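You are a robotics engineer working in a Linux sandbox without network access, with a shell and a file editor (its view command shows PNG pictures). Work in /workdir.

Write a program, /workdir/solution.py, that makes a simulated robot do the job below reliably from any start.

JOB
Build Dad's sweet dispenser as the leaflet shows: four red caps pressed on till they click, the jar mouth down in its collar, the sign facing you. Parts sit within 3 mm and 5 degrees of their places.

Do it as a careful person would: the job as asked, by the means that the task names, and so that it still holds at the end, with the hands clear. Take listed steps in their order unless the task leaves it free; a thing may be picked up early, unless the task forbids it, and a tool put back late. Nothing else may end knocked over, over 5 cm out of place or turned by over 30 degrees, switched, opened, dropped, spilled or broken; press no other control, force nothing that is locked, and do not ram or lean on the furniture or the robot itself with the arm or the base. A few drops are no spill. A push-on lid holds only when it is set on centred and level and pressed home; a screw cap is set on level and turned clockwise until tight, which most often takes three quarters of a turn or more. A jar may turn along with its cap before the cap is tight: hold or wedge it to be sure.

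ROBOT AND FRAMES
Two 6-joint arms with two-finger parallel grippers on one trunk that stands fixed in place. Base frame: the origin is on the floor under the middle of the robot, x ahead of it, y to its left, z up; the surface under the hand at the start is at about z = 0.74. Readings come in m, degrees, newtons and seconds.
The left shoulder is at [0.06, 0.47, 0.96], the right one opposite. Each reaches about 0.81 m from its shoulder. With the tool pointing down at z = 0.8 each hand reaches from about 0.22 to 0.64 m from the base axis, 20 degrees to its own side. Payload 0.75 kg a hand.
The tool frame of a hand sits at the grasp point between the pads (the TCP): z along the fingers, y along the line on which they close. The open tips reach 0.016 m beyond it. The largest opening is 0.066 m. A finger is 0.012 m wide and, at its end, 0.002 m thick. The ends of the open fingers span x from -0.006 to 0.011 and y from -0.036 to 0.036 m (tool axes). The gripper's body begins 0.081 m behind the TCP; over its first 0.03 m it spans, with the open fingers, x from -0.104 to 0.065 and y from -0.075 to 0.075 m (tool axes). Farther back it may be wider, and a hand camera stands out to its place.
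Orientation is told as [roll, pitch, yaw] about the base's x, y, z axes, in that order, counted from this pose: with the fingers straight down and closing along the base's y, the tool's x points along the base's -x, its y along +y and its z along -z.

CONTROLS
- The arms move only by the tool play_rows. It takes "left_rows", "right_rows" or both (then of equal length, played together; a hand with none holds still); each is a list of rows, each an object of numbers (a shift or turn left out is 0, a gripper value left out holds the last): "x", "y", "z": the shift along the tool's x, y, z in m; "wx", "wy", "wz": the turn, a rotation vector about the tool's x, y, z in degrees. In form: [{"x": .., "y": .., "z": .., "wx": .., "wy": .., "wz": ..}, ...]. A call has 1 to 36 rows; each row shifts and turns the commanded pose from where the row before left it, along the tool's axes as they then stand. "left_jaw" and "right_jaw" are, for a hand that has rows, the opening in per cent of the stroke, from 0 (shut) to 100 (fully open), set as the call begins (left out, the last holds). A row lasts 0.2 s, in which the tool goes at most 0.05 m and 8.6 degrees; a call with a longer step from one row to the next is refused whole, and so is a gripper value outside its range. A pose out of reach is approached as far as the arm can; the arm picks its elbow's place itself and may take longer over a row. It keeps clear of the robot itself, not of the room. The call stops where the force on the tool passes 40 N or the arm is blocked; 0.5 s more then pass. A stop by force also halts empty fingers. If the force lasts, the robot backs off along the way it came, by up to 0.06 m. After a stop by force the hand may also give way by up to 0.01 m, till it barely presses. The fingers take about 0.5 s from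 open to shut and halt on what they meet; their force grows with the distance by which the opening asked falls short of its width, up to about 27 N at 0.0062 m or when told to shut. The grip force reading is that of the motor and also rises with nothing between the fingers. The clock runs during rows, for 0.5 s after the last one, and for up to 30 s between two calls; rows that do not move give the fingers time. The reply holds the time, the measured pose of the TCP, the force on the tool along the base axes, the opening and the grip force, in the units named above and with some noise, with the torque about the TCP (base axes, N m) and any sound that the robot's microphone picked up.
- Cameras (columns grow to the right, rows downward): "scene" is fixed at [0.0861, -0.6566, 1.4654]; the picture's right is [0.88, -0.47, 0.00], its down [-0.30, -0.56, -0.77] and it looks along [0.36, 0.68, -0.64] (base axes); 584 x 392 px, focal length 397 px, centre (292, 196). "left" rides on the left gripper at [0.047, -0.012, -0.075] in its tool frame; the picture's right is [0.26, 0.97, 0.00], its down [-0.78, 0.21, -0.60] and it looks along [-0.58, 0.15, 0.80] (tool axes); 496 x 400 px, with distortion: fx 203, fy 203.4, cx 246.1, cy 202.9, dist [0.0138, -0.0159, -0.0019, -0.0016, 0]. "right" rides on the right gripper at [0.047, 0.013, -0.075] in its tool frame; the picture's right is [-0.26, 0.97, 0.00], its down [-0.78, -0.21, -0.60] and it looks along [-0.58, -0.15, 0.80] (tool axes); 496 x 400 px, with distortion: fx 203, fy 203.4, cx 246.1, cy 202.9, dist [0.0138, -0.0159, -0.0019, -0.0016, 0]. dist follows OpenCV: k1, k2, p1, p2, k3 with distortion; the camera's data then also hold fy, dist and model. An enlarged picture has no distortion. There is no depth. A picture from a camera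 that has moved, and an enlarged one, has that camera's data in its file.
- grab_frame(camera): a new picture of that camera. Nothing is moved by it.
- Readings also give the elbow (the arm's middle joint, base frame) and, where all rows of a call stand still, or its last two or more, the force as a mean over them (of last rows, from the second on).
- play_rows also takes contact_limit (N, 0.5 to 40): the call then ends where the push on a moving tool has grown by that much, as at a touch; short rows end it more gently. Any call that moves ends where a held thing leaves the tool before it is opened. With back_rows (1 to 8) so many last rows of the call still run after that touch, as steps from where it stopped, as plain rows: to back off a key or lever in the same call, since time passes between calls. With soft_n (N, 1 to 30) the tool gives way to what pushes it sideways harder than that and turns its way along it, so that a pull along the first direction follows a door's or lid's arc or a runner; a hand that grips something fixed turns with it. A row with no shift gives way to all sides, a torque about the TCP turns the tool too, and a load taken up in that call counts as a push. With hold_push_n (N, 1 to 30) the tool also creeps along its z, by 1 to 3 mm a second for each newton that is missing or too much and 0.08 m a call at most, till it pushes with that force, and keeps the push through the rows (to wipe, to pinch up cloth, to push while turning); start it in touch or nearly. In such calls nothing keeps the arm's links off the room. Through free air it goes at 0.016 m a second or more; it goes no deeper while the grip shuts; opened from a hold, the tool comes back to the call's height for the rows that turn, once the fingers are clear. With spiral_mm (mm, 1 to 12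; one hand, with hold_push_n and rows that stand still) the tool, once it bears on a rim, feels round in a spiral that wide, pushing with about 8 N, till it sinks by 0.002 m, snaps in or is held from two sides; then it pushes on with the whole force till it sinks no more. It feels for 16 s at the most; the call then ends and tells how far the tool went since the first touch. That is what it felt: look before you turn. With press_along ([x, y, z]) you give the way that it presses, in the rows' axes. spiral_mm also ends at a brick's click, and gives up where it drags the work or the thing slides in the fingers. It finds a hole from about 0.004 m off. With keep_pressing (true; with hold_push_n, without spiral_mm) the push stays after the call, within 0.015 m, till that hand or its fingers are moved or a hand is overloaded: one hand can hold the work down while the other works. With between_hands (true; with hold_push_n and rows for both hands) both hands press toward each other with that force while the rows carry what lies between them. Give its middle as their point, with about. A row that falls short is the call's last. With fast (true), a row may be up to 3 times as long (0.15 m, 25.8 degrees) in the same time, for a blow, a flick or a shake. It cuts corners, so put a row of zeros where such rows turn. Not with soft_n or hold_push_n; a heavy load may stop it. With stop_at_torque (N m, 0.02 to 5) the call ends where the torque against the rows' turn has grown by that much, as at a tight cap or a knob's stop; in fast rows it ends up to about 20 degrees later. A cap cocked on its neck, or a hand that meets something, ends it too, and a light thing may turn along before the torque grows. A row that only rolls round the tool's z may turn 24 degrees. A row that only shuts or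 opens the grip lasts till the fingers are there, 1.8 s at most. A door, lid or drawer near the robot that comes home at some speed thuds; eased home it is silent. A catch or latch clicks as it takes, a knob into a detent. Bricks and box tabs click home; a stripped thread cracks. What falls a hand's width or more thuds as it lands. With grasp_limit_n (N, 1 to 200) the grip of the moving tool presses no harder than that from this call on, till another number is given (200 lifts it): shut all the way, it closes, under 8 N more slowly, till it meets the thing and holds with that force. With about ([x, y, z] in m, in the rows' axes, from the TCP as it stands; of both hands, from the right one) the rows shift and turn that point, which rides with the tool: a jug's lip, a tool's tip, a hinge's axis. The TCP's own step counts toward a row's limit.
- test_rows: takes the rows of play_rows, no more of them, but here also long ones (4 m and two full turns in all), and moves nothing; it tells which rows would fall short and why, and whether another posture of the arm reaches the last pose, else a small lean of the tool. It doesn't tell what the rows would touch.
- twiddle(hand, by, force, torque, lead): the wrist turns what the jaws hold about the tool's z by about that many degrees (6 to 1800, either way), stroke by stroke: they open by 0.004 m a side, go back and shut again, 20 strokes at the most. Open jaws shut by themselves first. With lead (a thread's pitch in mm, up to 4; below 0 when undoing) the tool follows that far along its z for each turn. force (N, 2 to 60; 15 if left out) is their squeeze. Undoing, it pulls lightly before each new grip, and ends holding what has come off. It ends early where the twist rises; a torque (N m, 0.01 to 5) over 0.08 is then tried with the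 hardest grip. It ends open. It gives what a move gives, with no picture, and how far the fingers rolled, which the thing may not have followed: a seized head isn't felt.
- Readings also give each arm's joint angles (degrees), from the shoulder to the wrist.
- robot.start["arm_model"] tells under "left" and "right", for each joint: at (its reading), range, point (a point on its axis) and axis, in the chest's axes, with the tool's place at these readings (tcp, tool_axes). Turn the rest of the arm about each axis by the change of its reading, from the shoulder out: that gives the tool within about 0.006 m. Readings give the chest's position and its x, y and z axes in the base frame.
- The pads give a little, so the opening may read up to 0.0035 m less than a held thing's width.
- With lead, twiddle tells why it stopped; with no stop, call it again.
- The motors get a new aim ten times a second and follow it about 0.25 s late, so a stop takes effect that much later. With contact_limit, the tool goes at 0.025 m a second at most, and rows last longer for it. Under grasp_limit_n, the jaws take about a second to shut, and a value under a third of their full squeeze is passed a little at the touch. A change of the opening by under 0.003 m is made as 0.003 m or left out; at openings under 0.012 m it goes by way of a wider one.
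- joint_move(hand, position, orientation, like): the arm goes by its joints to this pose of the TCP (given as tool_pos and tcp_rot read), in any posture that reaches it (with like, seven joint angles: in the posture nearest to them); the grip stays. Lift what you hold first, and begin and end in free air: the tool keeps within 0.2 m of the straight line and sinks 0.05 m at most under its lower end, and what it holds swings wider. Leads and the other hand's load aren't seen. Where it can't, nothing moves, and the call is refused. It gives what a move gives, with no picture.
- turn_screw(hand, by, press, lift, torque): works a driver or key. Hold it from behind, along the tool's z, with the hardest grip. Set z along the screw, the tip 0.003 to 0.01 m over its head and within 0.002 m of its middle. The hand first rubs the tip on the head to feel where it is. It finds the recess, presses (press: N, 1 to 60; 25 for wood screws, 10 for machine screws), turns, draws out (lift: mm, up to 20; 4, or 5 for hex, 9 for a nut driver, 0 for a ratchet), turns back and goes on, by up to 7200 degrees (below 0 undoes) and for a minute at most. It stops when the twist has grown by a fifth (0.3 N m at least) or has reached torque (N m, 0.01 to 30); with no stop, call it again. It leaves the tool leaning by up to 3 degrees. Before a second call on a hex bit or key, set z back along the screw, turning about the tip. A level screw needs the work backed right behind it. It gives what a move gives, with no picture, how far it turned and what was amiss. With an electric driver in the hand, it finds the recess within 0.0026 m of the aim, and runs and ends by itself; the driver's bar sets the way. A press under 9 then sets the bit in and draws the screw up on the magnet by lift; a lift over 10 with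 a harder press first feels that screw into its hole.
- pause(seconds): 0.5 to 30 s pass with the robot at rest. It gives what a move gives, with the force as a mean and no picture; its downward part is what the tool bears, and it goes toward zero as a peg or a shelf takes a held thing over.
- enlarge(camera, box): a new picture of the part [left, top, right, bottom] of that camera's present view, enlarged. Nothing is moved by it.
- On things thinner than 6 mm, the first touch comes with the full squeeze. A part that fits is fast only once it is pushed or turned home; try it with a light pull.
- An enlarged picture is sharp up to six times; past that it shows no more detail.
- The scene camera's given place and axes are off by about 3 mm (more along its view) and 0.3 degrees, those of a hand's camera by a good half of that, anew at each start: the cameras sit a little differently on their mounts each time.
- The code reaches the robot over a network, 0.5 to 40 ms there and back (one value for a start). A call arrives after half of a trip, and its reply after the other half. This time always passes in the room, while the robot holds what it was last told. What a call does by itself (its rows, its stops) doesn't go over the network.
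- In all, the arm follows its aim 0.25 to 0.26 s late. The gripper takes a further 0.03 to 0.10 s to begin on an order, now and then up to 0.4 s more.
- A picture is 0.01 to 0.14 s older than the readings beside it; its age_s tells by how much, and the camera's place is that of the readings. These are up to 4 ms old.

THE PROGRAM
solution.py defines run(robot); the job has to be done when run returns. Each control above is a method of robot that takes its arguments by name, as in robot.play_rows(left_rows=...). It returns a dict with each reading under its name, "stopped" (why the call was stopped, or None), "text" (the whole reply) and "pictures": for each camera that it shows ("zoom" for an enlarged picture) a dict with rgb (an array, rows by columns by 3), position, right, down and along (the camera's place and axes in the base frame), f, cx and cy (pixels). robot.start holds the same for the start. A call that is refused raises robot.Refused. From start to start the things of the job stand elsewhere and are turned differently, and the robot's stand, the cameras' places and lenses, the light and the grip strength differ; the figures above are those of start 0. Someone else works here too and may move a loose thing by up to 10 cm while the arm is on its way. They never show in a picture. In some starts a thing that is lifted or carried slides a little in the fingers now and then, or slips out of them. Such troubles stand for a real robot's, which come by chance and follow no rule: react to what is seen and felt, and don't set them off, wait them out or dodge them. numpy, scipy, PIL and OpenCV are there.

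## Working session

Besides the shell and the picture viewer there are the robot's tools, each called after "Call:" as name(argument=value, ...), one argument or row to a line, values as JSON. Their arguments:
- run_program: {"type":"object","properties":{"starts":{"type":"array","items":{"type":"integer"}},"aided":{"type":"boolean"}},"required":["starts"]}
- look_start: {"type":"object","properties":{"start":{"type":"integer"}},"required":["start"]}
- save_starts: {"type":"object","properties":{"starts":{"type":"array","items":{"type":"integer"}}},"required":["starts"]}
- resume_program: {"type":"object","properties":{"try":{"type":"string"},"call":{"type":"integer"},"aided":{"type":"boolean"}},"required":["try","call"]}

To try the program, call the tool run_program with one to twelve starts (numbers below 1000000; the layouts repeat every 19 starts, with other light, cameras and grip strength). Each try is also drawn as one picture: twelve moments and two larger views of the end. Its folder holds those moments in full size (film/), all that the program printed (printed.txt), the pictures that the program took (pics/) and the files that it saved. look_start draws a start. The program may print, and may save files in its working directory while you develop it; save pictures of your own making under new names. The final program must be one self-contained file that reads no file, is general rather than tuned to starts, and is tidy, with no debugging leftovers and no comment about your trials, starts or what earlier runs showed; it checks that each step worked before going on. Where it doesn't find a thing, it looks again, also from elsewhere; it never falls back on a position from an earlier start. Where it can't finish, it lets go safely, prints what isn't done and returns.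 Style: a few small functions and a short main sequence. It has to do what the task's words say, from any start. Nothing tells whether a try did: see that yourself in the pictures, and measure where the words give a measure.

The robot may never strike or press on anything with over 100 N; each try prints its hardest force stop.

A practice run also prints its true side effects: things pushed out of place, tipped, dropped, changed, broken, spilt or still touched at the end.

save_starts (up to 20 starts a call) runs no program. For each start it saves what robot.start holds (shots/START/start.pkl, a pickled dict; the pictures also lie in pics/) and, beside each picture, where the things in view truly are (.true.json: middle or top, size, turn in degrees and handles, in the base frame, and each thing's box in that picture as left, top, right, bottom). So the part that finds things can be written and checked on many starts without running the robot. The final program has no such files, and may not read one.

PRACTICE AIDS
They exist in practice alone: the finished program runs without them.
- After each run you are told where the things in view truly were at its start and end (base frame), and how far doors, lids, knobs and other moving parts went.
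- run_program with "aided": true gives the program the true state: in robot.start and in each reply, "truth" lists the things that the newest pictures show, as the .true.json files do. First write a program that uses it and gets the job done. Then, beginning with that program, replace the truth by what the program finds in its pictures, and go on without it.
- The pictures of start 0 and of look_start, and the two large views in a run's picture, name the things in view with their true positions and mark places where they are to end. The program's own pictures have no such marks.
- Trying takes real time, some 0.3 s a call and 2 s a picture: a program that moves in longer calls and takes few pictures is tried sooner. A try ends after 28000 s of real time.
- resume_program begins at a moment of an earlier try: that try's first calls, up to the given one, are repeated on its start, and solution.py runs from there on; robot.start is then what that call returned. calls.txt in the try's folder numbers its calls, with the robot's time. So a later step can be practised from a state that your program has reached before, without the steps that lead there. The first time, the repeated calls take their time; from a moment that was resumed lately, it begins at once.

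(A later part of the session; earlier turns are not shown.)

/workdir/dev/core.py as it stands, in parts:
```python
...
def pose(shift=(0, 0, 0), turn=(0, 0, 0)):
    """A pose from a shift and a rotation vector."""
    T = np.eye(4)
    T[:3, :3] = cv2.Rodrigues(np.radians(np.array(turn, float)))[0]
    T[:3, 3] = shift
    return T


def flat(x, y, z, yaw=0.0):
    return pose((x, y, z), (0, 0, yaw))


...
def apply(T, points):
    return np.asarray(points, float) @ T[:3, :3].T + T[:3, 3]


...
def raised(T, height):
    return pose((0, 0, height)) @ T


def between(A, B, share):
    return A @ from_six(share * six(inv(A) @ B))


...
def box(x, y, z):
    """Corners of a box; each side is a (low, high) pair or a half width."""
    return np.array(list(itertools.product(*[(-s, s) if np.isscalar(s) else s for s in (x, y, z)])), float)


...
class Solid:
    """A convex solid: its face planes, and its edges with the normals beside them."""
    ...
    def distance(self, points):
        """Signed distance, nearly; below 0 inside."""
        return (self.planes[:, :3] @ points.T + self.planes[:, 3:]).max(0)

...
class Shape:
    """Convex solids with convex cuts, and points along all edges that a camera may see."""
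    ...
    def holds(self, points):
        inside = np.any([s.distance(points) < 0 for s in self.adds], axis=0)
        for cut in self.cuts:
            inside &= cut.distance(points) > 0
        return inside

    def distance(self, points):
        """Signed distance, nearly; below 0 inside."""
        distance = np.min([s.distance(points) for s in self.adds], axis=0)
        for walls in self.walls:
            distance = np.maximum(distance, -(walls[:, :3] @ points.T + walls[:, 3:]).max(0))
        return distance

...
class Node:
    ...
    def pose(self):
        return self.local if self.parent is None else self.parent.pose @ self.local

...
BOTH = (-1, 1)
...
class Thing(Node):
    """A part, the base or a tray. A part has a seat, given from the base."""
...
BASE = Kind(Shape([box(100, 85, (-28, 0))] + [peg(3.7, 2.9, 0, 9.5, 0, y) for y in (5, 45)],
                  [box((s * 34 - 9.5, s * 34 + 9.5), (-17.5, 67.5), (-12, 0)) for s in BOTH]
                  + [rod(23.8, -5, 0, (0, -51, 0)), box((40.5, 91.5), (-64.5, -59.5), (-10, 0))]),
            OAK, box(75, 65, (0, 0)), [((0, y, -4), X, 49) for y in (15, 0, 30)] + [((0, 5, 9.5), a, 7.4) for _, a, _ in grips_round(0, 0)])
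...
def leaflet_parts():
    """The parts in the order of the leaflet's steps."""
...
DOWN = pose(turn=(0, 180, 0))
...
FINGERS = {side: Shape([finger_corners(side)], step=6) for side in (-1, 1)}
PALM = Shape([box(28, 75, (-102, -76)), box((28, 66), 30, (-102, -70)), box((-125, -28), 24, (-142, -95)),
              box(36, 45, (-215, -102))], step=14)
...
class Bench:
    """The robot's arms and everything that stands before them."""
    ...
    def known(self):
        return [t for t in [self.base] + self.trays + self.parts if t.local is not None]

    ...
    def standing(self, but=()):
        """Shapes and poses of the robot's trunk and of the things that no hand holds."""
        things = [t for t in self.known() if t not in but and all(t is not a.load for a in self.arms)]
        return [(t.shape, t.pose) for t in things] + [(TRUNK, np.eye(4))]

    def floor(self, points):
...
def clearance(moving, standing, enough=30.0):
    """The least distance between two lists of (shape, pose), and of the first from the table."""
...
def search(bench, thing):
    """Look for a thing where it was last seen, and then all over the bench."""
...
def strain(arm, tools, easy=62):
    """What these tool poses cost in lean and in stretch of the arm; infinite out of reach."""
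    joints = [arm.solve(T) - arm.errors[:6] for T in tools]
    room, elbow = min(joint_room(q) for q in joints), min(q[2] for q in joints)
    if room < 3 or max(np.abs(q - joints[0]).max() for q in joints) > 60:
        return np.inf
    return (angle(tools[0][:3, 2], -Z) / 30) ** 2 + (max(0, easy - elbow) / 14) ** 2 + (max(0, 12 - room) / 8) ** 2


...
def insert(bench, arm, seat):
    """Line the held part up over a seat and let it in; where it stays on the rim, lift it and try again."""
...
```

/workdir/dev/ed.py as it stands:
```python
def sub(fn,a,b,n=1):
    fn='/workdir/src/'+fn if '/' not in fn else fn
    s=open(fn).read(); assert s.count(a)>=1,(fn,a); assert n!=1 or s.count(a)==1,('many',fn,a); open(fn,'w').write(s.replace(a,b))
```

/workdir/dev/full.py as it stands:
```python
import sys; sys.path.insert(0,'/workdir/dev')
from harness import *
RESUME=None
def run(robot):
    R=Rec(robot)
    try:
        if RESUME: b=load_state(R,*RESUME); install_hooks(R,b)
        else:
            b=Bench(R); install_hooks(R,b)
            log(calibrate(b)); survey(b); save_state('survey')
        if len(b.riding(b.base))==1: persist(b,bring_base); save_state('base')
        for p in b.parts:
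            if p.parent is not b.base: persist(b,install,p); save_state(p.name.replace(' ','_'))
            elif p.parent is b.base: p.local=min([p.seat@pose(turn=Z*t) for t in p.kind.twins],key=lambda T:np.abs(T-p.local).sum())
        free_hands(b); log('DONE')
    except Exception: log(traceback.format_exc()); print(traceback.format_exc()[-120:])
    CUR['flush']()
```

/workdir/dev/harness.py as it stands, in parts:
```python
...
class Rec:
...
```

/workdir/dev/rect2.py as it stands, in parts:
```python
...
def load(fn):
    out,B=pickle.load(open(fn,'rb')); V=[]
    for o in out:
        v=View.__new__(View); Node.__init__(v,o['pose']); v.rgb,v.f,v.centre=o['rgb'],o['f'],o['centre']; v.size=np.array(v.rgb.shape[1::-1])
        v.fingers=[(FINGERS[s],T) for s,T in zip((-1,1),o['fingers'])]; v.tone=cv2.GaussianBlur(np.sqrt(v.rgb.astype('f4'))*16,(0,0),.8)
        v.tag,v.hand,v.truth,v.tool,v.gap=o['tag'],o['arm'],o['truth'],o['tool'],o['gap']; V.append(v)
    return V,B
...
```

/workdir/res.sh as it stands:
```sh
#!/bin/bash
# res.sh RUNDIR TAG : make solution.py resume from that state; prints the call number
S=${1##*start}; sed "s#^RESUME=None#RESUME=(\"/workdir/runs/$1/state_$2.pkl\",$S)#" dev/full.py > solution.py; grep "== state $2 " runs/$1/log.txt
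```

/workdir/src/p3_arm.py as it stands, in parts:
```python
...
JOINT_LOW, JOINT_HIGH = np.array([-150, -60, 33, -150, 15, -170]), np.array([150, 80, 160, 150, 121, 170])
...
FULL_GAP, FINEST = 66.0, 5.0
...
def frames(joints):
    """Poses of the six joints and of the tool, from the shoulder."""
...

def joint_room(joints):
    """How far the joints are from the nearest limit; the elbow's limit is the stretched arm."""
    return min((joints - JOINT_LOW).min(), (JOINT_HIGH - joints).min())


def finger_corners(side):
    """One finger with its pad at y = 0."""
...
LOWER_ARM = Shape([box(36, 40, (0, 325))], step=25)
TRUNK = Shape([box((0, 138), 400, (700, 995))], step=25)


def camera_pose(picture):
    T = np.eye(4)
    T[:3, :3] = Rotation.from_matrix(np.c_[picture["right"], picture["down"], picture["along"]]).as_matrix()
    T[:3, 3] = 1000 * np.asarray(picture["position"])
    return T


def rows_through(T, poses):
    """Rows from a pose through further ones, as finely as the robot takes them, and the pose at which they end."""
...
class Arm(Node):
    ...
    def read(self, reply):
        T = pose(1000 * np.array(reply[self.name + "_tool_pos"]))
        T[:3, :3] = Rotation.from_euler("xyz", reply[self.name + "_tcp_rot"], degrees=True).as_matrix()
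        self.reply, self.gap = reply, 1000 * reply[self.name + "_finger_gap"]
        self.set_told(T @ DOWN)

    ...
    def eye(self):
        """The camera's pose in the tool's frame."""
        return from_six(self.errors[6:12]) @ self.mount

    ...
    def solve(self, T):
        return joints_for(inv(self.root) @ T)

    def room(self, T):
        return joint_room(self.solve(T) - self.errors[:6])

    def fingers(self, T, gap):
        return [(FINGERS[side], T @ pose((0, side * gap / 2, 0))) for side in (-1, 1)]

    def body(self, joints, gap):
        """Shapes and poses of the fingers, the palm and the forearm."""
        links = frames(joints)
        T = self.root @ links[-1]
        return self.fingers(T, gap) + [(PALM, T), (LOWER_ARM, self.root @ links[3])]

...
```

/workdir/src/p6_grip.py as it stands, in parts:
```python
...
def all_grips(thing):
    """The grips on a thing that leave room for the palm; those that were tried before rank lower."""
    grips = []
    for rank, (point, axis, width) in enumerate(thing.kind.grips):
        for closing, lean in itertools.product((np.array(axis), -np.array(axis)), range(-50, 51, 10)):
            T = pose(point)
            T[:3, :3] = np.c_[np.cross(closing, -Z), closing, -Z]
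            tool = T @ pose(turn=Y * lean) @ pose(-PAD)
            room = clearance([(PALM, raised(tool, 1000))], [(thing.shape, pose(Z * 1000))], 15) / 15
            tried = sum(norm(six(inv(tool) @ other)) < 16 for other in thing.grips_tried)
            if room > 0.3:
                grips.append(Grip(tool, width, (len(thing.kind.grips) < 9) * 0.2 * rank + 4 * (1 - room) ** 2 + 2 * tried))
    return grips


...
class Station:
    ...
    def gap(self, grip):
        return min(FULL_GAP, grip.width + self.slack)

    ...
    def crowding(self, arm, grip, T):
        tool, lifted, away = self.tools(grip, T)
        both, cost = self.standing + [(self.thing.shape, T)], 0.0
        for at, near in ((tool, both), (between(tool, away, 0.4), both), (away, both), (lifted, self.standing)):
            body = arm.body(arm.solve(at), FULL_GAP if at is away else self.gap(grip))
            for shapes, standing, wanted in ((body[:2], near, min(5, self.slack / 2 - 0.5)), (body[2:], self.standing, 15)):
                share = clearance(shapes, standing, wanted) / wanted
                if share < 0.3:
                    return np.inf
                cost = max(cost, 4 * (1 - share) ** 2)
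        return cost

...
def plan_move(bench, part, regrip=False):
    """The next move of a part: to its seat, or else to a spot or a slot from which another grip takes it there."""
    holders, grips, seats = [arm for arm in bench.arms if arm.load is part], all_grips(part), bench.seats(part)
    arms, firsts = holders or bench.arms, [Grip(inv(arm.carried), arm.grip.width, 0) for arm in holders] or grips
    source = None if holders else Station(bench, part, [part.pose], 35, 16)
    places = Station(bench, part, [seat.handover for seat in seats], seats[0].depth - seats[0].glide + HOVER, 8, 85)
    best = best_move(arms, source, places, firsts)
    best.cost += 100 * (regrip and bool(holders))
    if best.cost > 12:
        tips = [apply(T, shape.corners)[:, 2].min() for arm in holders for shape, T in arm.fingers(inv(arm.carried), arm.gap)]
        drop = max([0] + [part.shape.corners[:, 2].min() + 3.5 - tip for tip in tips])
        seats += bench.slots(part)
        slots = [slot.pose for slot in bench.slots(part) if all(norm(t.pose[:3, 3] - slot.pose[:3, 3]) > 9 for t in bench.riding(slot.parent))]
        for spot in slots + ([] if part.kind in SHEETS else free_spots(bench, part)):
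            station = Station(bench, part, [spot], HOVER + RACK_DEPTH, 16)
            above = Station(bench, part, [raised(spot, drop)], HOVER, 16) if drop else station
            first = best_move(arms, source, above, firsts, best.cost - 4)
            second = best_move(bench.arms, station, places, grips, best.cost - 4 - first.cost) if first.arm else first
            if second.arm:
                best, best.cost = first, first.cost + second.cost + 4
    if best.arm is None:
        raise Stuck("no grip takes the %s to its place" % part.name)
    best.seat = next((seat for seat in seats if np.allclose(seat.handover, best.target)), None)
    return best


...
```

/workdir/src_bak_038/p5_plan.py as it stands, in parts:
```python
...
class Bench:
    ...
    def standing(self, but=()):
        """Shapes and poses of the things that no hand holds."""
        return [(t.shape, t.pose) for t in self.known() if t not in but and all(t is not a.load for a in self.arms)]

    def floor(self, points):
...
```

```bash
cd /workdir && tail -3 runs/041_start61/calls.txt | cut -c1-200; head -3 runs/041_start61/calls.txt | cut -c1-200; sed -n '/plan dish/,$p' runs/039_start61/log.txt | grep -v "align\|in hand" | head -30 | cut -c1-140; grep -n "^#69[0-9]\|^#70[0-9]" runs/039_start61/moves.txt | cut -c1-150
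```

```text
31 4.4 s test_rows
32 4.4 s test_rows
33 4.4 s test_rows
1 4.2 s play_rows
2 4.2 s test_rows
3 4.2 s test_rows
#683 plan dish left True 3.4 [   7.     4.    21.    39.  -145.5   10.4]
#686   look dish 7.5 [ 0.9 -0.6  0.9  0.1  0.   0. ]
#689 grasp dish [ 0.8  0.4  0.1  0.1 -0.2  0.1]
#690  gap 52.2 54 [ 0.2 -0.1 -0.3]
#696  watch 2 8.0 [ 0.4 -0.  -0.6  0.7 -1.2  0.3] at [ 5.8 -3.1 41.9 -1.4 -1.2  0.7] rise 42.7
#697   lower 17.0 [ 1.8 -0.3 21.5 -0.3 -0.4  0.3]
#699  watch 2 7.7 [ 0.   0.  -0.   0.2  0.2 -0. ] at [ 1.3  0.8 21.3 -0.5 -0.3  0.4] rise 21.6
#699   creep 21.3 [ 1.3  0.8 21.3 -0.5 -0.3  0.4]
#700   creep 20.8 [ 1.2 -0.5 20.8 -0.6 -0.2  0.4]
#701   creep 20.8 [ 1.5 -0.5 20.8 -0.6 -0.2  0.4]
#702   creep 17.3 [ 1.5 -0.5 20.8 -0.6 -0.2  0.4]
#703   creep 12.3 [-0.3  1.2 19.8  0.1  0.   0.3]
#705  watch 2 7.8 [-0.   0.1  0.1 -0.  -0.1 -0. ] at [-0.6  2.3 19.9  0.1 -0.1  0.2] rise 19.9
#708   lower 17.0 [ 2.7  0.9 35.6  0.7 -0.4  0.9]
#710  watch 2 7.9 [ 0.  -0.1 -0.1 -0.1  0.2 -0.2] at [ 2.1  1.5 36.1  0.7 -0.1  1. ] rise 36.5
#710   creep 36.1 [ 2.1  1.5 36.1  0.7 -0.1  1. ]
#711   creep 30.6 [ 2.5 -1.  30.6 -0.1 -0.3  0.5]
#712   creep 26.0 [ 0.7  0.9 26.   0.1  0.1 -0.2]
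#713   creep 21.3 [-0.   0.3 21.3 -0.1  0.1 -0.2]
#714   creep 21.2 [-0.   0.3 21.2 -0.1  0.1 -0.2]
#715   creep 21.1 [-0.   0.3 21.1 -0.1  0.1 -0.2]
#716   creep 16.6 [-0.   0.3 21.1 -0.1  0.1 -0.2]
#718  watch 2 7.8 [ 0.   0.   0.1  0.1 -0.2 -0.1] at [-0.6  1.1 20.6 -0.  -0.1 -0.1] rise 20.7
#721   lower 17.0 [ 0.3  0.4 51.   0.4 -0.2  0.8]
#723  watch 2 7.8 [-0.  -0.  -0.1  0.   0.5 -0.1] at [-0.5  1.4 51.5 -0.1  0.2  0.9] rise 51.6
#723   creep 51.5 [-0.5  1.4 51.5 -0.1  0.2  0.9]
#724   creep 46.4 [ 0.   1.  46.4 -0.3 -0.   0.4]
#725   creep 41.8 [ 0.7  0.4 41.7 -0.7 -0.3  0. ]
#726   creep 37.0 [ 1.   0.1 37.  -0.8 -0.3 -0. ]
#727   creep 31.4 [ 1.1  0.3 31.4 -0.8 -0.4 -0.2]
518:#690 l rows 3 want [-0.4  0.1  0.2] miss [ 0.2 -0.1 -0.3] dq [-0.   0.   0.  -0.  -0.1  0.1] lag [ 0.1  0.6  0.4  0.9 -0.1 -0.4] h -++--+ droop [ 
519:#691 l rows 9 want [ 0.  0. 35.] miss [ 2.1 -0.1  0.5] dq [-0.  -0.2 -0.   0.  -0.4  0.5] lag [ 0.1 -0.7 -0.3  0.9  0.1 -1.1] h 0--++- droop [ 0.2
520:#693 l rows 52 want [ -67.4 -358.8   28.8] miss [ 6.7  4.2 -3.1] dq [ 0.4  0.4  0.4  1.7  0.2 -1.3] lag [-0.   0.4  0.2 -0.9 -0.   0.2] h ++++-- d
521:#694 r rows 26 want [  55.8  297.5 -288.5] miss [-8.9  4.6 -5.5] dq [ 1.3  0.9 -0.5 -0.7  0.3  0.7] lag [-0.3  0.4  0.4 -0.3 -0.1 -0.4] h ++++-- d
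522:#697 l rows 7 want [  1.8  -5.6 -24.9] miss [-0.9  1.2  4.5] dq [-0.1 -0.5 -0.2 -1.   1.1  0.9] lag [ 0.1  0.9  0.4  0.1 -1.2 -0.7] h ++++-- droop
523:#700 l rows 4 want [ 0.5  0.9 -0.1] miss [ 0.4 -0.  -0.5] dq [-0.   0.1  0.   0.4 -0.  -0.2] lag [ 0.   1.5  0.1  0.7 -1.6 -1.1] h ++++-- droop [-
524:#701 l rows 4 want [ 0.6 -1.9  0.6] miss [-0.8  2.1 -0.7] dq [-0.  -0.   0.1 -0.5  0.4 -0. ] lag [ 0.   2.2  0.1  1.4 -2.2 -1.7] h ++++-- droop [-
525:#702 l rows 4 want [ 1.2 -4.4  1.5] miss [-1.2  4.4 -1.5] dq [ 0.   0.   0.  -1.3  1.1  0. ] lag [ 0.   2.9  0.1  2.2 -2.9 -2.5] h ++++-- droop [-
526:#703 l rows 26 want [ 1.9 -7.1  2.4] miss [-1.7  4.8 -3.3] dq [ 0.2  0.1 -0.1 -2.3  1.   0. ] lag [-0.1  3.5  0.2  3.2 -2.8 -3.2] h ++++-- droop [
527:#706 l rows 4 want [ 4.2 -6.7  3.4] miss [-5.2 10.6  8.4] dq [-0.  -1.5 -0.5 -6.   4.1  2.1] lag [-0.2  1.7  0.3  2.8 -3.6 -2.6] h ++++-- droop [-
528:#707 l rows 4 want [ 0. -0.  4.] miss [-0.2 -2.1 20. ] dq [-0.  -1.9 -1.3 -2.3  2.7  1.9] lag [-0.1  1.3  0.9  2.4 -3.9 -2.3] h 0---++ droop [-0.1
529:#708 l rows 7 want [  2.4   0.3 -38.7] miss [-2.2  1.2 18.7] dq [-0.1 -2.5 -0.1 -2.9  2.   2.3] lag [ 0.1  3.4  0.5  3.  -3.2 -3. ] h ++++-- droop
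```

View /workdir/runs/039_start61/film.png

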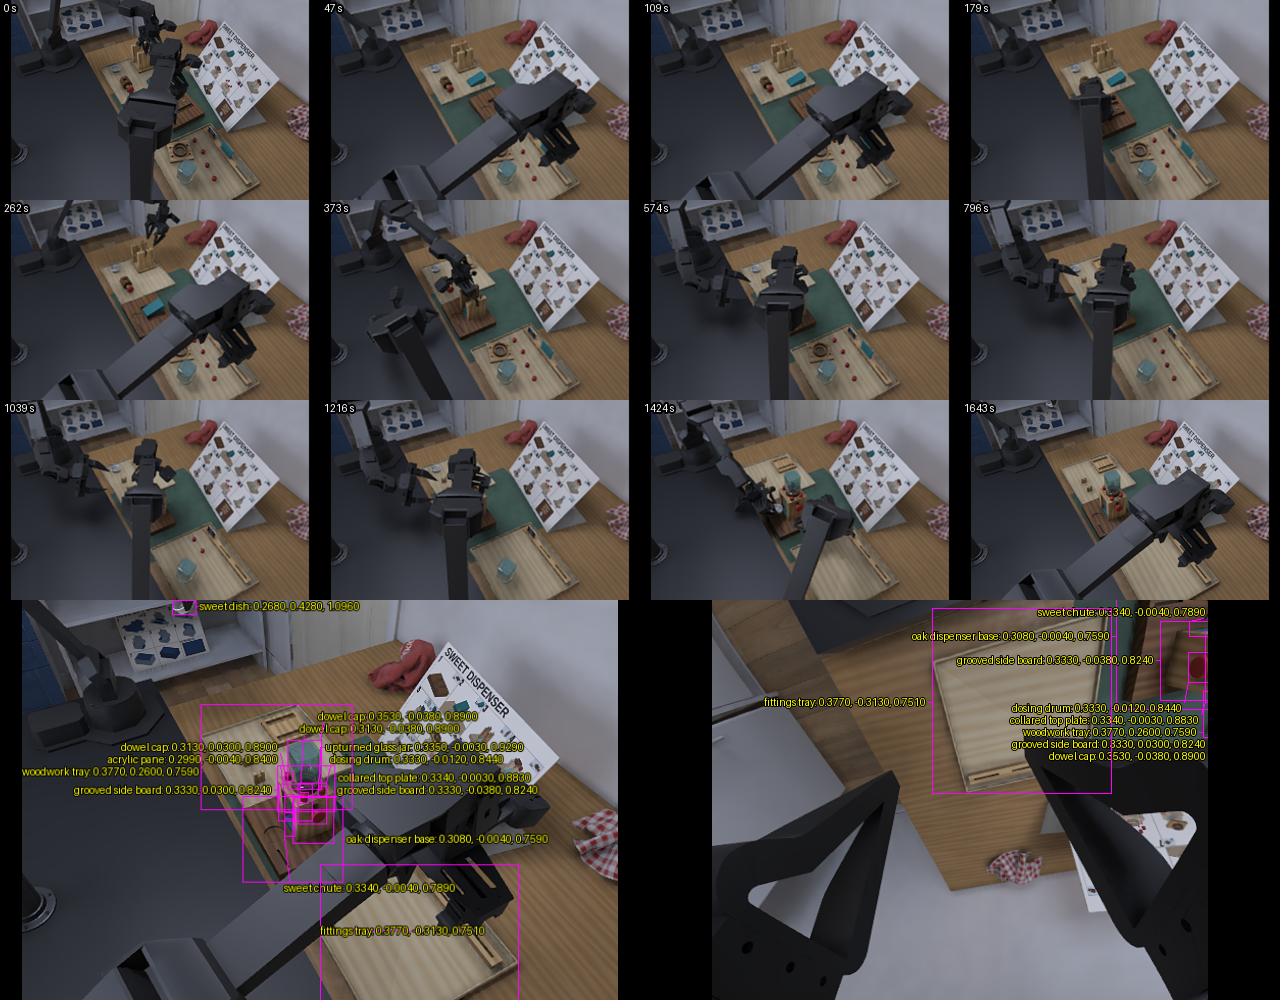

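```bash
cd /workdir && cat > solution.py <<'E'
import sys,re; sys.path.insert(0,'/workdir/dev')
from harness import *
def run(robot):
    R=Rec(robot); R.start=pickle.load(open('/workdir/shots/4/start.pkl','rb')); b=Bench(R); a=b.arms[0]; a.read(robot.start); out=[]
    for lean,yaw in ((0,0),(0,90),(30,0),(30,180),(45,180),(60,0),(60,50),(30,90)):
      for y in (0,):
        for z in (770,790,810,830,850,870,890):
            T0=flat(400,y,z)@pose(turn=Y*-lean)@pose(turn=Z*yaw)@DOWN
            mid=[flat(380,y,950)@pose(turn=Y*-20)@pose(turn=Z*w)@DOWN for w in (-60*(yaw==180),-130*(yaw==180))]
            if yaw in(90,50): mid=[flat(380,y,950)@pose(turn=Y*-20)@pose(turn=Z*w)@DOWN for w in (-30,-yaw)]; T0=flat(400,y,z)@pose(turn=Y*-lean)@pose(turn=-Z*yaw)@DOWN
            ps=mid+[pose((-8*k,0,0))@T0 for k in range(34)]
            rows,_=rows_through(a.told,ps)
            try: t=robot.test_rows(left_rows=rows)['text']
            except robot.Refused as e: t='REF '+str(e)
            m=re.search(r'\(row (\d+): (.*?); short by ([\d.]+)',t)
            out.append((lean,yaw,y,z,T0,m and (400-8*(int(m.group(1))-3)+1000*float(m.group(3)),m.group(2)[:22])))
    pickle.dump(out,open('probe.pkl','wb'))
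E
```

```text
(no output)
```

Call:
resume_program(
  try="039_start61",
  call=1,
)

```text
start 61: the program ran to its end; ended at 5 s after 56 calls; force stops 0; side effects: none; picture: runs/042_start61/film.png
truly, at the start (base frame, m): oak dispenser base middle [0.437, -0.026, 0.759], turned -87.0 degrees; sweet chute middle [0.445, 0.175, 0.765], turned -90.0 degrees; grooved side board middle [0.445, 0.29, 0.816], turned -90.0 degrees; grooved side board middle [0.445, 0.36, 0.816], turned -90.0 degrees; dosing drum middle [0.299, 0.207, 0.773], turned -90.0 degrees; dispenser panel middle [0.481, -0.32, 0.78], turned -91.0 degrees; acrylic pane middle [0.478, -0.412, 0.78], turned -91.0 degrees; collared top plate middle [0.334, -0.226, 0.759], turned 161.0 degrees; upturned glass jar middle [0.292, -0.331, 0.793], turned 111.0 degrees; sweet dish middle [0.3, 0.355, 0.755], turned -90.0 degrees; chalkboard sign middle [0.483, -0.228, 0.773], turned -91.0 degrees; dowel cap middle [0.414, -0.211, 0.754], turned -91.0 degrees; dowel cap middle [0.383, -0.38, 0.754], turned 8.0 degrees; dowel cap middle [0.412, -0.271, 0.754], turned -91.0 degrees; dowel cap middle [0.393, -0.325, 0.754], turned -37.0 degrees; woodwork tray middle [0.375, 0.26, 0.759], turned -90.0 degrees
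truly, at the end (base frame, m): oak dispenser base middle [0.437, -0.026, 0.759], turned -87.0 degrees; sweet chute middle [0.445, 0.175, 0.765], turned -90.0 degrees; grooved side board middle [0.445, 0.29, 0.816], turned -90.0 degrees; grooved side board middle [0.445, 0.36, 0.816], turned -90.0 degrees; dosing drum middle [0.299, 0.207, 0.773], turned -90.0 degrees; dispenser panel middle [0.481, -0.32, 0.78], turned -91.0 degrees; acrylic pane middle [0.478, -0.412, 0.78], turned -91.0 degrees; collared top plate middle [0.334, -0.226, 0.759], turned 161.0 degrees; upturned glass jar middle [0.292, -0.331, 0.793], turned 111.0 degrees; sweet dish middle [0.3, 0.355, 0.755], turned -90.0 degrees; chalkboard sign middle [0.483, -0.228, 0.773], turned -91.0 degrees; dowel cap middle [0.414, -0.211, 0.754], turned -91.0 degrees; dowel cap middle [0.383, -0.38, 0.754], turned 8.0 degrees; dowel cap middle [0.412, -0.271, 0.754], turned -91.0 degrees; dowel cap middle [0.393, -0.325, 0.754], turned -37.0 degrees; fittings tray middle [0.376, -0.318, 0.751], turned -91.0 degrees
```

```bash
cd /workdir && python3 - <<'E'
import pickle,itertools
o=pickle.load(open('runs/042_start61/probe.pkl','rb'))
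for k,g in itertools.groupby(o,key=lambda r:r[:3]):
    print(k,[(r[3],r[5] and (round(r[5][0]),r[5][1][-10:] if 'meet' not in r[5][1] else '')) for r in g])
E
```

```text
(0, 0, 0) [(770, (203, '')), (790, (200, '')), (810, (191, '')), (830, (188, '')), (850, (184, '')), (870, None), (890, None)]
(0, 90, 0) [(770, (235, '')), (790, (234, '')), (810, (228, '')), (830, (219, '')), (850, (211, '')), (870, None), (890, None)]
(30, 0, 0) [(770, (273, '')), (790, (273, '')), (810, (219, '')), (830, (193, '')), (850, (177, '')), (870, None), (890, None)]
(30, 180, 0) [(770, (332, '')), (790, (332, '')), (810, (217, '')), (830, (193, '')), (850, (170, '')), (870, None), (890, None)]
(45, 180, 0) [(770, (337, '')), (790, (337, '')), (810, (337, '')), (830, (339, '')), (850, (164, '')), (870, None), (890, None)]
(60, 0, 0) [(770, (353, '')), (790, (330, '')), (810, (281, '')), (830, (282, '')), (850, (278, '')), (870, None), (890, None)]
(60, 50, 0) [(770, (352, '')), (790, (331, '')), (810, (293, '')), (830, (293, '')), (850, (283, '')), (870, (205, '')), (890, None)]
(30, 90, 0) [(770, (288, '')), (790, (286, '')), (810, (273, '')), (830, (243, '')), (850, (220, '')), (870, (141, '')), (890, None)]
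```

```bash
cd /workdir/dev && cat > /tmp/t3.py <<'E'
import sys,pickle,itertools; sys.path.insert(0,'/workdir/dev')
from harness import *
o=pickle.load(open('/workdir/runs/042_start61/probe.pkl','rb'))
def pts(T,gap=66): return np.vstack([apply(T,PALM.points)]+[apply(T@pose((0,s*gap/2,0)),FINGERS[s].points) for s in (-1,1)])
data=[(r,pts(r[4])) for r in o]
def stop(P,xf,zt,m):
    dz=np.maximum(P[:,2]-zt,0); ok=dz<=m
    if not ok.any(): return 130
    return max(130,400+(xf+np.sqrt(m*m-dz[ok]**2)-P[ok,0]).max())
res=[]
for xf in range(60,180,5):
  for zt in range(740,880,4):
    for m in range(0,90,5):
        e=np.array([stop(P,xf,zt,m)-(r[5][0] if r[5] else 130) for r,P in data]); res.append((np.minimum(abs(e),40).mean(),xf,zt,m,e))
for r in sorted(res,key=lambda r:r[0])[:3]: print(r[:4]); print(r[4].reshape(-1,7).round())
E
python3 /tmp/t3.py
```

```text
(np.float64(8.163637016569018), 170, 832, 5)
[[ -1.  -0.   3.   1.  -1.   0.   0.]
 [  0.  -2.  -4.  -3.  -2.   0.   0.]
 [ 10.   2.  -2.   4.  -1.   0.   0.]
 [ 22.  12. 116.  -1.  -3.   0.   0.]
 [ 27.  27.  27.  12. 171.   0.   0.]
 [  6. -11.  15.  14.   3.   0.   0.]
 [ 36.  32.  37.   6.  12.  -1.   0.]
 [  3.   1. -15.  -2.  -5. -11.   0.]]
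(np.float64(8.224626081611097), 175, 836, 0)
[[ -1.  -0.   4.   1.  -1.   0.   0.]
 [  0.  -2.  -4.  -3.  -2.   0.   0.]
 [ 10.   2.  -1.   6.  -1.   0.   0.]
 [ 22.  13. 117.   1.  -2.   0.   0.]
 [ 27.  27.  27.  12. 171.   0.   0.]
 [ -1. -11.  15.  14.   4.   0.   0.]
 [ 36.  32.  37.   6.  12.  -8.   0.]
 [  3.   2. -14.  -2.  -4. -11.   0.]]
(np.float64(8.39169091510293), 165, 832, 5)
[[ -6.  -5.  -2.  -4.  -6.   0.   0.]
 [ -5.  -7.  -9.  -8.  -7.   0.   0.]
 [  5.  -3.  -7.  -1.  -6.   0.   0.]
 [ 17.   7. 111.  -6.  -8.   0.   0.]
 [ 22.  22.  22.   7. 166.   0.   0.]
 [  1. -16.  10.   9.  -2.   0.   0.]
 [ 31.  27.  32.   1.   7.  -6.   0.]
 [ -2.  -4. -20.  -7. -10. -11.   0.]]
```

```bash
cd /workdir/dev && cat ed.py && python3 - <<'E'
from ed import sub
sub('p3_arm.py','TRUNK = Shape([box((0, 138), 400, (700, 995))], step=25)','TRUNK = Solid(box((0, 175), 600, (0, 836)))')
sub('p3_arm.py','''def joint_room(joints):
    """How far the joints are from the nearest limit; the elbow's limit is the stretched arm."""
    return min((joints - JOINT_LOW).min(), (JOINT_HIGH - joints).min())


''','')
sub('p3_arm.py','''        return joint_room(self.solve(T) - self.errors[:6])
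''','''        """How far the joints are from their limits, the elbow's being the stretched arm, and the palm from the trunk."""
        joints = self.solve(T) - self.errors[:6]
        palm = apply(self.shoulder @ frames(joints)[-1], PALM.points)
        return min((joints - JOINT_LOW).min(), (JOINT_HIGH - joints).min(), TRUNK.distance(palm).min())
''')
sub('p5_plan.py','''        """Shapes and poses of the robot's trunk and of the things that no hand holds."""
        things = [t for t in self.known() if t not in but and all(t is not a.load for a in self.arms)]
        return [(t.shape, t.pose) for t in things] + [(TRUNK, np.eye(4))]
''','''        """Shapes and poses of the things that no hand holds."""
        return [(t.shape, t.pose) for t in self.known() if t not in but and all(t is not a.load for a in self.arms)]
''')
sub('p6_grip.py','''    room, elbow = min(joint_room(q) for q in joints), min(q[2] for q in joints)
''','''    room, elbow = min(arm.room(T) for T in tools), min(q[2] for q in joints)
''')
E
cd .. && grep -n joint_room src/* dev/*.py | grep -v core.py; python3 build.py && cd dev && (python3 heldtest.py 0 2 4 6 8 10 12 14 16 18 > /tmp/h1.txt & python3 heldtest.py 1 3 5 7 9 11 13 15 17 > /tmp/h2.txt; wait; cat /tmp/h1.txt /tmp/h2.txt)
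```

```text
def sub(fn,a,b,n=1):
    fn='/workdir/src/'+fn if '/' not in fn else fn
    s=open(fn).read(); assert s.count(a)>=1,(fn,a); assert n!=1 or s.count(a)==1,('many',fn,a); open(fn,'w').write(s.replace(a,b))
dev/dbg.py:11:        for E in (arm.pose,T): print('  up',[(h,round(clearance(swept(arm,np.clip(arm.solve(raised(E,h)),JOINT_LOW,JOINT_HIGH)),st,20),1),round(joint_room(arm.solve(raised(E,h))))) for h in(10,30,60,100,150,200)])
1757 lines
Still running in the background as job /tmp/bash_jobs.1000/37cb435fefa6 (pid 8743).
```

```bash
cat /tmp/h1.txt /tmp/h2.txt
```

```text
0 [365.  15.] che:L2>7,L2 rid:L11>8,L4 led:L1>5,L1 drm:L3>7,L3 ace:R2>7,R2 bal:R4>10,R4 toe:R6>12,R6 ca1:R10>14,R10 ca2:R6>6,L1 ca3:R4>9,R4 ca4:R1>6,R1 jar:R4>9,L3 dih:L4>10,L4 sin:R1>6,R1 79s
2 [365.   5.] che:L3>7,L3 rid:L9>8,R2 led:L1>6,L1 drm:L4>8,L4 ace:R2>6,R2 bal:R4>8,R4 toe:R5>STUCK ca1:R8>8,L3 ca2:R11>16,R11 ca3:R3>8,R3 ca4:R1>6,R1 jar:R4>9,R4 dih:L4>10,L4 sin:R1>5,R1 57s
4 [365.  -3.] che:L3>7,R3 rid:L8>7,R1 led:L2>6,L1 drm:L4>9,L4 ace:R2>6,R2 bal:R4>9,R4 toe:R5>103 ca1:R7>9,L4 ca2:R10>11,L6 ca3:R3>8,R3 ca4:R1>6,R1 jar:R3>10,R3 dih:L4>11,L4 sin:R1>5,R1 51s
6 [365.  43.] che:L1>6,L1 rid:L3>7,L3 led:L1>5,L0 drm:L2>6,L2 ace:R3>8,R3 bal:R6>12,R6 toe:L6>STUCK ca1:R6>6,L2 ca2:R5>5,L1 ca3:R6>12,R6 ca4:R2>6,R2 jar:R5>11,R5 dih:L4>10,L4 sin:R1>5,R1 95s
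8 [365.  43.] che:L1>6,L1 rid:L3>7,L3 led:L1>5,L0 drm:L2>6,L2 ace:R3>8,R3 bal:R6>11,R6 toe:L6>STUCK ca1:R6>6,L2 ca2:R5>6,L1 ca3:R6>11,L3 ? jar:R5>11,R5 dih:L4>10,L4 sin:R1>5,R1 79s
10 [413.  -7.] che:L6>11,R4 rid:L9>14,L9 led:L3>7,L3 drm:L9>14,L9 ace:R4>10,R4 bal:R7>13,R7 toe:R7>12,R6 ca1:R12>12,L7 ca2:R9>8,L2 ca3:R7>12,R6 ca4:R2>6,R2 jar:R5>11,R5 dih:L3>8,L3 sin:R5>12,R5 93s
12 [365.  15.] che:L2>7,L2 rid:L6>8,R2 led:L1>6,L1 drm:L3>7,L3 ace:R2>6,R2 bal:R4>10,R4 toe:R6>STUCK ca1:R10>15,R10 ca2:R7>6,L2 ca3:R4>10,R4 ca4:R1>6,R1 jar:R4>9,L4 dih:L5>10,L5 sin:R1>5,R1 70s
14 [365.  -6.] che:L3>8,R3 rid:L9>7,R2 led:L2>6,L2 drm:L4>8,L4 ace:R1>6,R1 bal:R4>10,R4 toe:R4>9,R4 ca1:R6>11,R6 ca2:R10>10,L4 ca3:R3>8,R3 ca4:R1>6,R1 jar:R3>8,R3 dih:L4>10,L4 sin:R1>5,R1 60s
1 [365.  15.] che:L2>7,L2 rid:L11>8,L4 led:L1>5,L1 drm:L3>7,L3 ace:R2>7,R2 bal:R4>10,R4 toe:R6>12,R6 ca1:R10>14,R10 ca2:R7>6,L1 ca3:R4>9,R4 ca4:R1>6,R1 jar:R4>9,L3 dih:L4>11,L4 sin:R1>6,R1 74s
3 [365. -53.] che:L8>6,R1 rid:L5>5,R1 led:L5>7,R2 drm:L11>8,R4 ace:R1>5,R1 bal:R2>6,R2 toe:R3>9,R3 ca1:R3>7,R3 ca2:R4>9,R4 ca3:R1>6,R1 ? jar:R2>7,R2 dih:L4>STUCK sin:R1>5,R1 52s
5 [ 365. -103.] che:L7>6,R0 rid:L5>4,R0 led:L11>STUCK drm:L5>5,R1 ace:R0>4,R0 bal:R1>6,R1 toe:R2>102 ca1:R1>5,R1 ca2:R1>6,R1 ca3:R0>5,R0 ca4:R0>4,R0 jar:R1>5,R1 dih:L5>10,L5 sin:R1>5,R1 61s
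7 [365. -53.] che:L8>7,R1 rid:L5>5,R1 led:L5>7,R2 drm:L11>8,R4 ace:R1>5,R1 bal:R2>6,R2 toe:R3>STUCK ca1:R3>8,R3 ca2:R4>7,L2 ca3:R1>6,R1 ca4:R0>4,R0 jar:R2>7,R2 dih:L4>10,L4 sin:R1>5,R1 63s
9 [365. -53.] che:L8>7,R1 rid:L5>5,R1 led:L5>7,R2 drm:L11>8,R4 ace:R1>5,R1 bal:R2>7,R2 toe:R3>STUCK ca1:R3>8,R3 ca2:R4>9,R4 ca3:R1>6,R1 ca4:R0>5,R0 jar:R2>6,R2 dih:L4>10,L4 sin:R1>5,R1 60s
11 [365.  -4.] che:L3>7,R3 rid:L11>8,R3 led:L2>6,L2 drm:L4>9,L4 ace:R2>6,R2 bal:R4>8,R4 toe:R5>10,R5 ca1:R7>11,R7 ca2:R10>12,L7 ca3:R3>8,R3 ca4:R1>5,R1 jar:R3>9,R3 dih:L4>10,L4 sin:R1>5,R1 58s
13 [365.  15.] che:L2>7,L2 rid:L11>8,L4 led:L1>6,L1 drm:L3>7,L3 ace:R2>7,R2 bal:R4>10,R4 toe:R6>STUCK ca1:R10>14,R10 ca2:R6>6,L1 ca3:R4>9,R4 ? jar:R4>10,R4 dih:L4>15,L4 sin:R1>6,R1 62s
15 [365.  15.] che:L2>6,L2 rid:L11>8,L4 led:L1>5,L1 drm:L3>8,L3 ace:R2>7,R2 bal:R4>10,R4 toe:R7>11,R5 ca1:R9>8,L3 ca2:R7>6,L1 ca3:R4>9,R4 ca4:R1>6,R1 jar:R4>9,L3 dih:L4>116 sin:R1>6,R1 65s
17 [365. -49.] che:L7>6,R1 rid:L5>5,R1 led:L4>7,R2 drm:L11>10,R4 ace:R1>5,R1 bal:R2>6,R2 toe:R3>8,R3 ca1:R3>8,R3 ca2:R4>8,L2 ca3:R1>6,R1 ca4:R0>5,R0 jar:R2>6,R2 dih:L4>STUCK sin:R1>5,R1 66s
```

```bash
cd /workdir/dev && python3 - <<'E'
from ed import sub
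import re
sub('p3_arm.py','''    def fingers(self, T, gap):
        return [(FINGERS[side], T @ pose((0, side * gap / 2, 0))) for side in (-1, 1)]

''','')
sub('p3_arm.py','''def camera_pose(picture):''','''def fingers(T, gap):
    """Shapes and poses of the fingers of a tool at T."""
    return [(FINGERS[side], T @ pose((0, side * gap / 2, 0))) for side in BOTH]


def camera_pose(picture):''')
sub('p3_arm.py','self.fingers(T, gap) +','fingers(T, gap) +')
for f in('p4_see.py','p6_grip.py','p7_job.py'): sub(f,'arm.fingers(','fingers(',0)
sub('p6_grip.py','''            room = clearance([(PALM, raised(tool, 1000))], [(thing.shape, pose(Z * 1000))], 15) / 15
''','''            aloft, body = raised(tool, 1000), [(thing.shape, pose(Z * 1000))]
            room = min(clearance([(PALM, aloft)], body, 15) / 15, clearance(fingers(aloft, width + 9), body, 4) / 4)
''')
sub('p6_grip.py','leave room for the palm;','leave room for the hand;')
sub('p6_grip.py','''        both, cost = self.standing + [(self.thing.shape, T)], 0.0
        for at, near in ((tool, both), (between(tool, away, 0.4), both), (away, both), (lifted, self.standing)):
            body = arm.body(arm.solve(at), FULL_GAP if at is away else self.gap(grip))
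            for shapes, standing, wanted in ((body[:2], near, min(5, self.slack / 2 - 0.5)), (body[2:], self.standing, 15)):
                share = clearance(shapes, standing, wanted) / wanted
''','''        cost = 0.0
        for at in (tool, between(tool, away, 0.4), away, lifted):
            body = arm.body(arm.solve(at), FULL_GAP if at is away else self.gap(grip))
            for shapes, wanted in ((body[:2], min(5, self.slack / 2 - 0.5)), (body[2:], 15)):
                share = clearance(shapes, self.standing, wanted) / wanted
''')
E
cd .. && python3 build.py && cd dev && cat > /tmp/t4.py <<'E'
import sys; sys.path.insert(0,'/workdir/dev')
from harness import *
for p in leaflet_parts()[::1]+[Thing('base',BASE)]:
    t=time.time(); g=all_grips(p); n=len(p.kind.grips)*22
    print(p.name,len(g),n,'%.1fs'%(time.time()-t),[(int(round(np.degrees(np.arcsin(-x.tool[2,0])))),round(float(x.rank),1)) for x in g[:11]])
E
python3 /tmp/t4.py
```

```text
1760 lines
chute 22 22 0.0s [(50, 0.0), (40, 0.0), (30, 0.0), (20, 0.0), (10, 0.0), (0, 0.0), (-10, 0.0), (-20, 0.0), (-30, 0.0), (-40, 0.0), (-50, 0.0)]
right side board 22 22 0.0s [(50, 0.0), (40, 0.0), (30, 0.0), (20, 0.0), (10, 0.0), (0, 0.0), (-10, 0.0), (-20, 0.0), (-30, 0.0), (-40, 0.0), (-50, 0.0)]
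left side board 22 22 0.0s [(50, 0.0), (40, 0.0), (30, 0.0), (20, 0.0), (10, 0.0), (0, 0.0), (-10, 0.0), (-20, 0.0), (-30, 0.0), (-40, 0.0), (-50, 0.0)]
drum 66 66 0.0s [(50, 0.0), (40, 0.0), (30, 0.0), (20, 0.0), (10, 0.0), (0, 0.0), (-10, 0.0), (-20, 0.0), (-30, 0.0), (-40, 0.0), (-50, 0.0)]
acrylic pane 66 66 0.0s [(50, 0.0), (40, 0.0), (30, 0.0), (20, 0.0), (10, 0.0), (0, 0.0), (-10, 0.0), (-20, 0.0), (-30, 0.0), (-40, 0.0), (-50, 0.0)]
back panel 66 66 0.0s [(50, 0.0), (40, 0.0), (30, 0.0), (20, 0.0), (10, 0.0), (0, 0.0), (-10, 0.0), (-20, 0.0), (-30, 0.0), (-40, 0.0), (-50, 0.0)]
top plate 192 264 0.1s [(20, 1.5), (10, 0.8), (0, 0.2), (-10, 0.6), (-20, 1.1), (-30, 1.5), (-40, 1.7), (-50, 1.6), (20, 1.5), (10, 0.8), (0, 0.2)]
cap 1 264 264 0.1s [(50, 0.0), (40, 0.0), (30, 0.0), (20, 0.0), (10, 0.0), (0, 0.0), (-10, 0.0), (-20, 0.0), (-30, 0.0), (-40, 0.0), (-50, 0.0)]
cap 2 264 264 0.1s [(50, 0.0), (40, 0.0), (30, 0.0), (20, 0.0), (10, 0.0), (0, 0.0), (-10, 0.0), (-20, 0.0), (-30, 0.0), (-40, 0.0), (-50, 0.0)]
cap 3 264 264 0.1s [(50, 0.0), (40, 0.0), (30, 0.0), (20, 0.0), (10, 0.0), (0, 0.0), (-10, 0.0), (-20, 0.0), (-30, 0.0), (-40, 0.0), (-50, 0.0)]
cap 4 264 264 0.1s [(50, 0.0), (40, 0.0), (30, 0.0), (20, 0.0), (10, 0.0), (0, 0.0), (-10, 0.0), (-20, 0.0), (-30, 0.0), (-40, 0.0), (-50, 0.0)]
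jar 44 44 0.0s [(50, 0.0), (40, 0.0), (30, 0.0), (20, 0.0), (10, 0.0), (0, 0.0), (-10, 0.0), (-20, 0.0), (-30, 0.0), (-40, 0.0), (-50, 0.0)]
dish 264 264 0.1s [(50, 0.0), (40, 0.0), (30, 0.0), (20, 0.0), (10, 0.0), (0, 0.0), (-10, 0.0), (-20, 0.0), (-30, 0.0), (-40, 0.0), (-50, 0.0)]
sign 66 66 0.0s [(50, 0.0), (40, 0.0), (30, 0.0), (20, 0.0), (10, 0.0), (0, 0.0), (-10, 0.0), (-20, 0.0), (-30, 0.0), (-40, 0.0), (-50, 0.0)]
base 305 330 0.2s [(20, 1.6), (10, 0.9), (0, 0.2), (-10, 0.7), (-20, 1.3), (-30, 1.7), (-40, 1.9), (20, 1.6), (10, 0.9), (0, 0.2), (-10, 0.7)]
```

```bash
cd /workdir/dev && (timeout 400 python3 heldtest.py 2 6 12 17 > /tmp/h1.txt & timeout 400 python3 heldtest.py 3 5 7 15 > /tmp/h2.txt; wait; cat /tmp/h1.txt /tmp/h2.txt); cd .. && ./res.sh 032_start48 drum && timeout 170 python3 dev/drysol.py | cut -c1-150 | tail -5
```

```text
2 [365.   5.] che:L3>7,L3 rid:L9>8,R4 led:L1>6,L1 drm:L4>8,L4 ace:R2>6,R2 bal:R4>9,R4 toe:R4>8,R4 ca1:R8>8,L3 ca2:R11>16,R11 ca3:R3>8,R3 ca4:R1>6,R1 jar:R4>8,L3 dih:L4>10,L4 sin:R1>5,R1 90s
6 [365.  43.] che:L1>6,L1 rid:L3>7,L3 led:L1>5,L0 drm:L2>6,L2 ace:R3>8,R3 bal:R6>11,R6 toe:L5>7,L2 ca1:R6>6,L2 ca2:R5>5,L1 ca3:R6>12,R6 ca4:R2>7,R2 jar:R5>10,L2 dih:L4>10,L4 sin:R1>5,R1 107s
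12 [365.  15.] che:L2>6,L2 rid:L6>7,R2 led:L1>5,L1 drm:L3>8,L3 ace:R2>7,R2 bal:R4>11,R4 toe:R4>8,R4 ca1:R10>14,R10 ca2:R7>6,L2 ca3:R4>10,R4 ca4:R1>6,R1 jar:R4>12,R4 dih:L5>11,L5 sin:R1>5,R1 72s
17 [365. -49.] che:L7>6,R1 rid:L5>5,R1 led:L4>8,R2 drm:L11>15,L11 ace:R1>5,R1 bal:R2>7,R2 toe:R2>6,R2 ca1:R3>7,R3 ca2:R4>7,L2 ca3:R1>6,R1 ca4:R0>4,R0 jar:R2>7,R2 dih:L4>102 sin:R1>5,R1 58s
16 [365.  15.] che:L2>7,L2 rid:L6>7,R2 led:L1>6,L1 drm:L3>7,L3 ace:R2>6,R2 bal:R4>10,R4 toe:R7>STUCK ca1:R10>8,L3 ca2:R7>6,L1 ca3:R4>10,R4 ca4:R1>6,R1 jar:R4>11,R4 dih:L4>11,L4 sin:R1>5,R1 81s
18 [365.  -3.] che:L3>7,R3 rid:L7>7,R3 led:L2>6,L1 drm:L4>9,L4 ace:R2>6,R2 bal:R4>9,R4 toe:R5>STUCK ca1:R7>8,L4 ca2:R10>15,R10 ca3:R3>8,R3 ca4:R1>6,R1 jar:R3>8,R3 dih:L4>11,L4 sin:R1>5,R1 92s
3 [365. -53.] che:L8>6,R1 rid:L5>5,R1 led:L5>7,R2 drm:L11>8,R4 ace:R1>5,R1 bal:R2>6,R2 toe:R2>6,R2 ca1:R3>8,R3 ca2:R4>8,R4 ca3:R1>6,R1 ? jar:R2>6,R2 dih:L4>13,L4 sin:R1>5,R1 75s
5 [ 365. -103.] che:L7>6,R0 rid:L5>5,R0 led:L11>7,R1 drm:L5>5,R1 ace:R0>4,R0 bal:R1>5,R1 toe:R1>5,R1 ca1:R1>5,R1 ca2:R1>5,R1 ca3:R0>4,R0 ca4:R0>4,R0 jar:R1>6,R1 dih:L5>11,L5 sin:R1>5,R1 85s
7 [365. -53.] che:L8>7,R1 rid:L5>5,R1 led:L5>7,R2 drm:L11>8,R4 ace:R1>5,R1 bal:R2>7,R2 toe:R2>6,R2 ca1:R3>7,R3 ca2:R4>7,L2 ca3:R1>6,R1 ca4:R0>5,R0 jar:R2>6,R2 dih:L4>9,L4 sin:R1>5,R1 67s
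15 [365.  15.] che:L2>6,L2 rid:L11>8,R2 led:L1>5,L1 drm:L3>8,L3 ace:R2>7,R2 bal:R4>10,R4 toe:R5>8,R4 ca1:R9>8,L3 ca2:R7>7,L1 ca3:R4>9,R4 ca4:R1>6,R1 jar:R4>10,R4 dih:L4>10,L4 sin:R1>6,R1 65s
== state drum call 237 time 531.2 401.5 cpu 48
#710   align [9.] [0. 0. 0. 0. 0. 0.]
#710   align [9.] [0. 0. 0. 0. 0. 0.]
#710 inspect sign [9.] [0. 0. 0. 0. 0. 0.]
== state sign call 710 time 0.0 0.0 cpu 39
DONE
```

```bash
cd /workdir && cp dev/full.py solution.py && cp -r src src_bak_043
```

```text
(no output)
```

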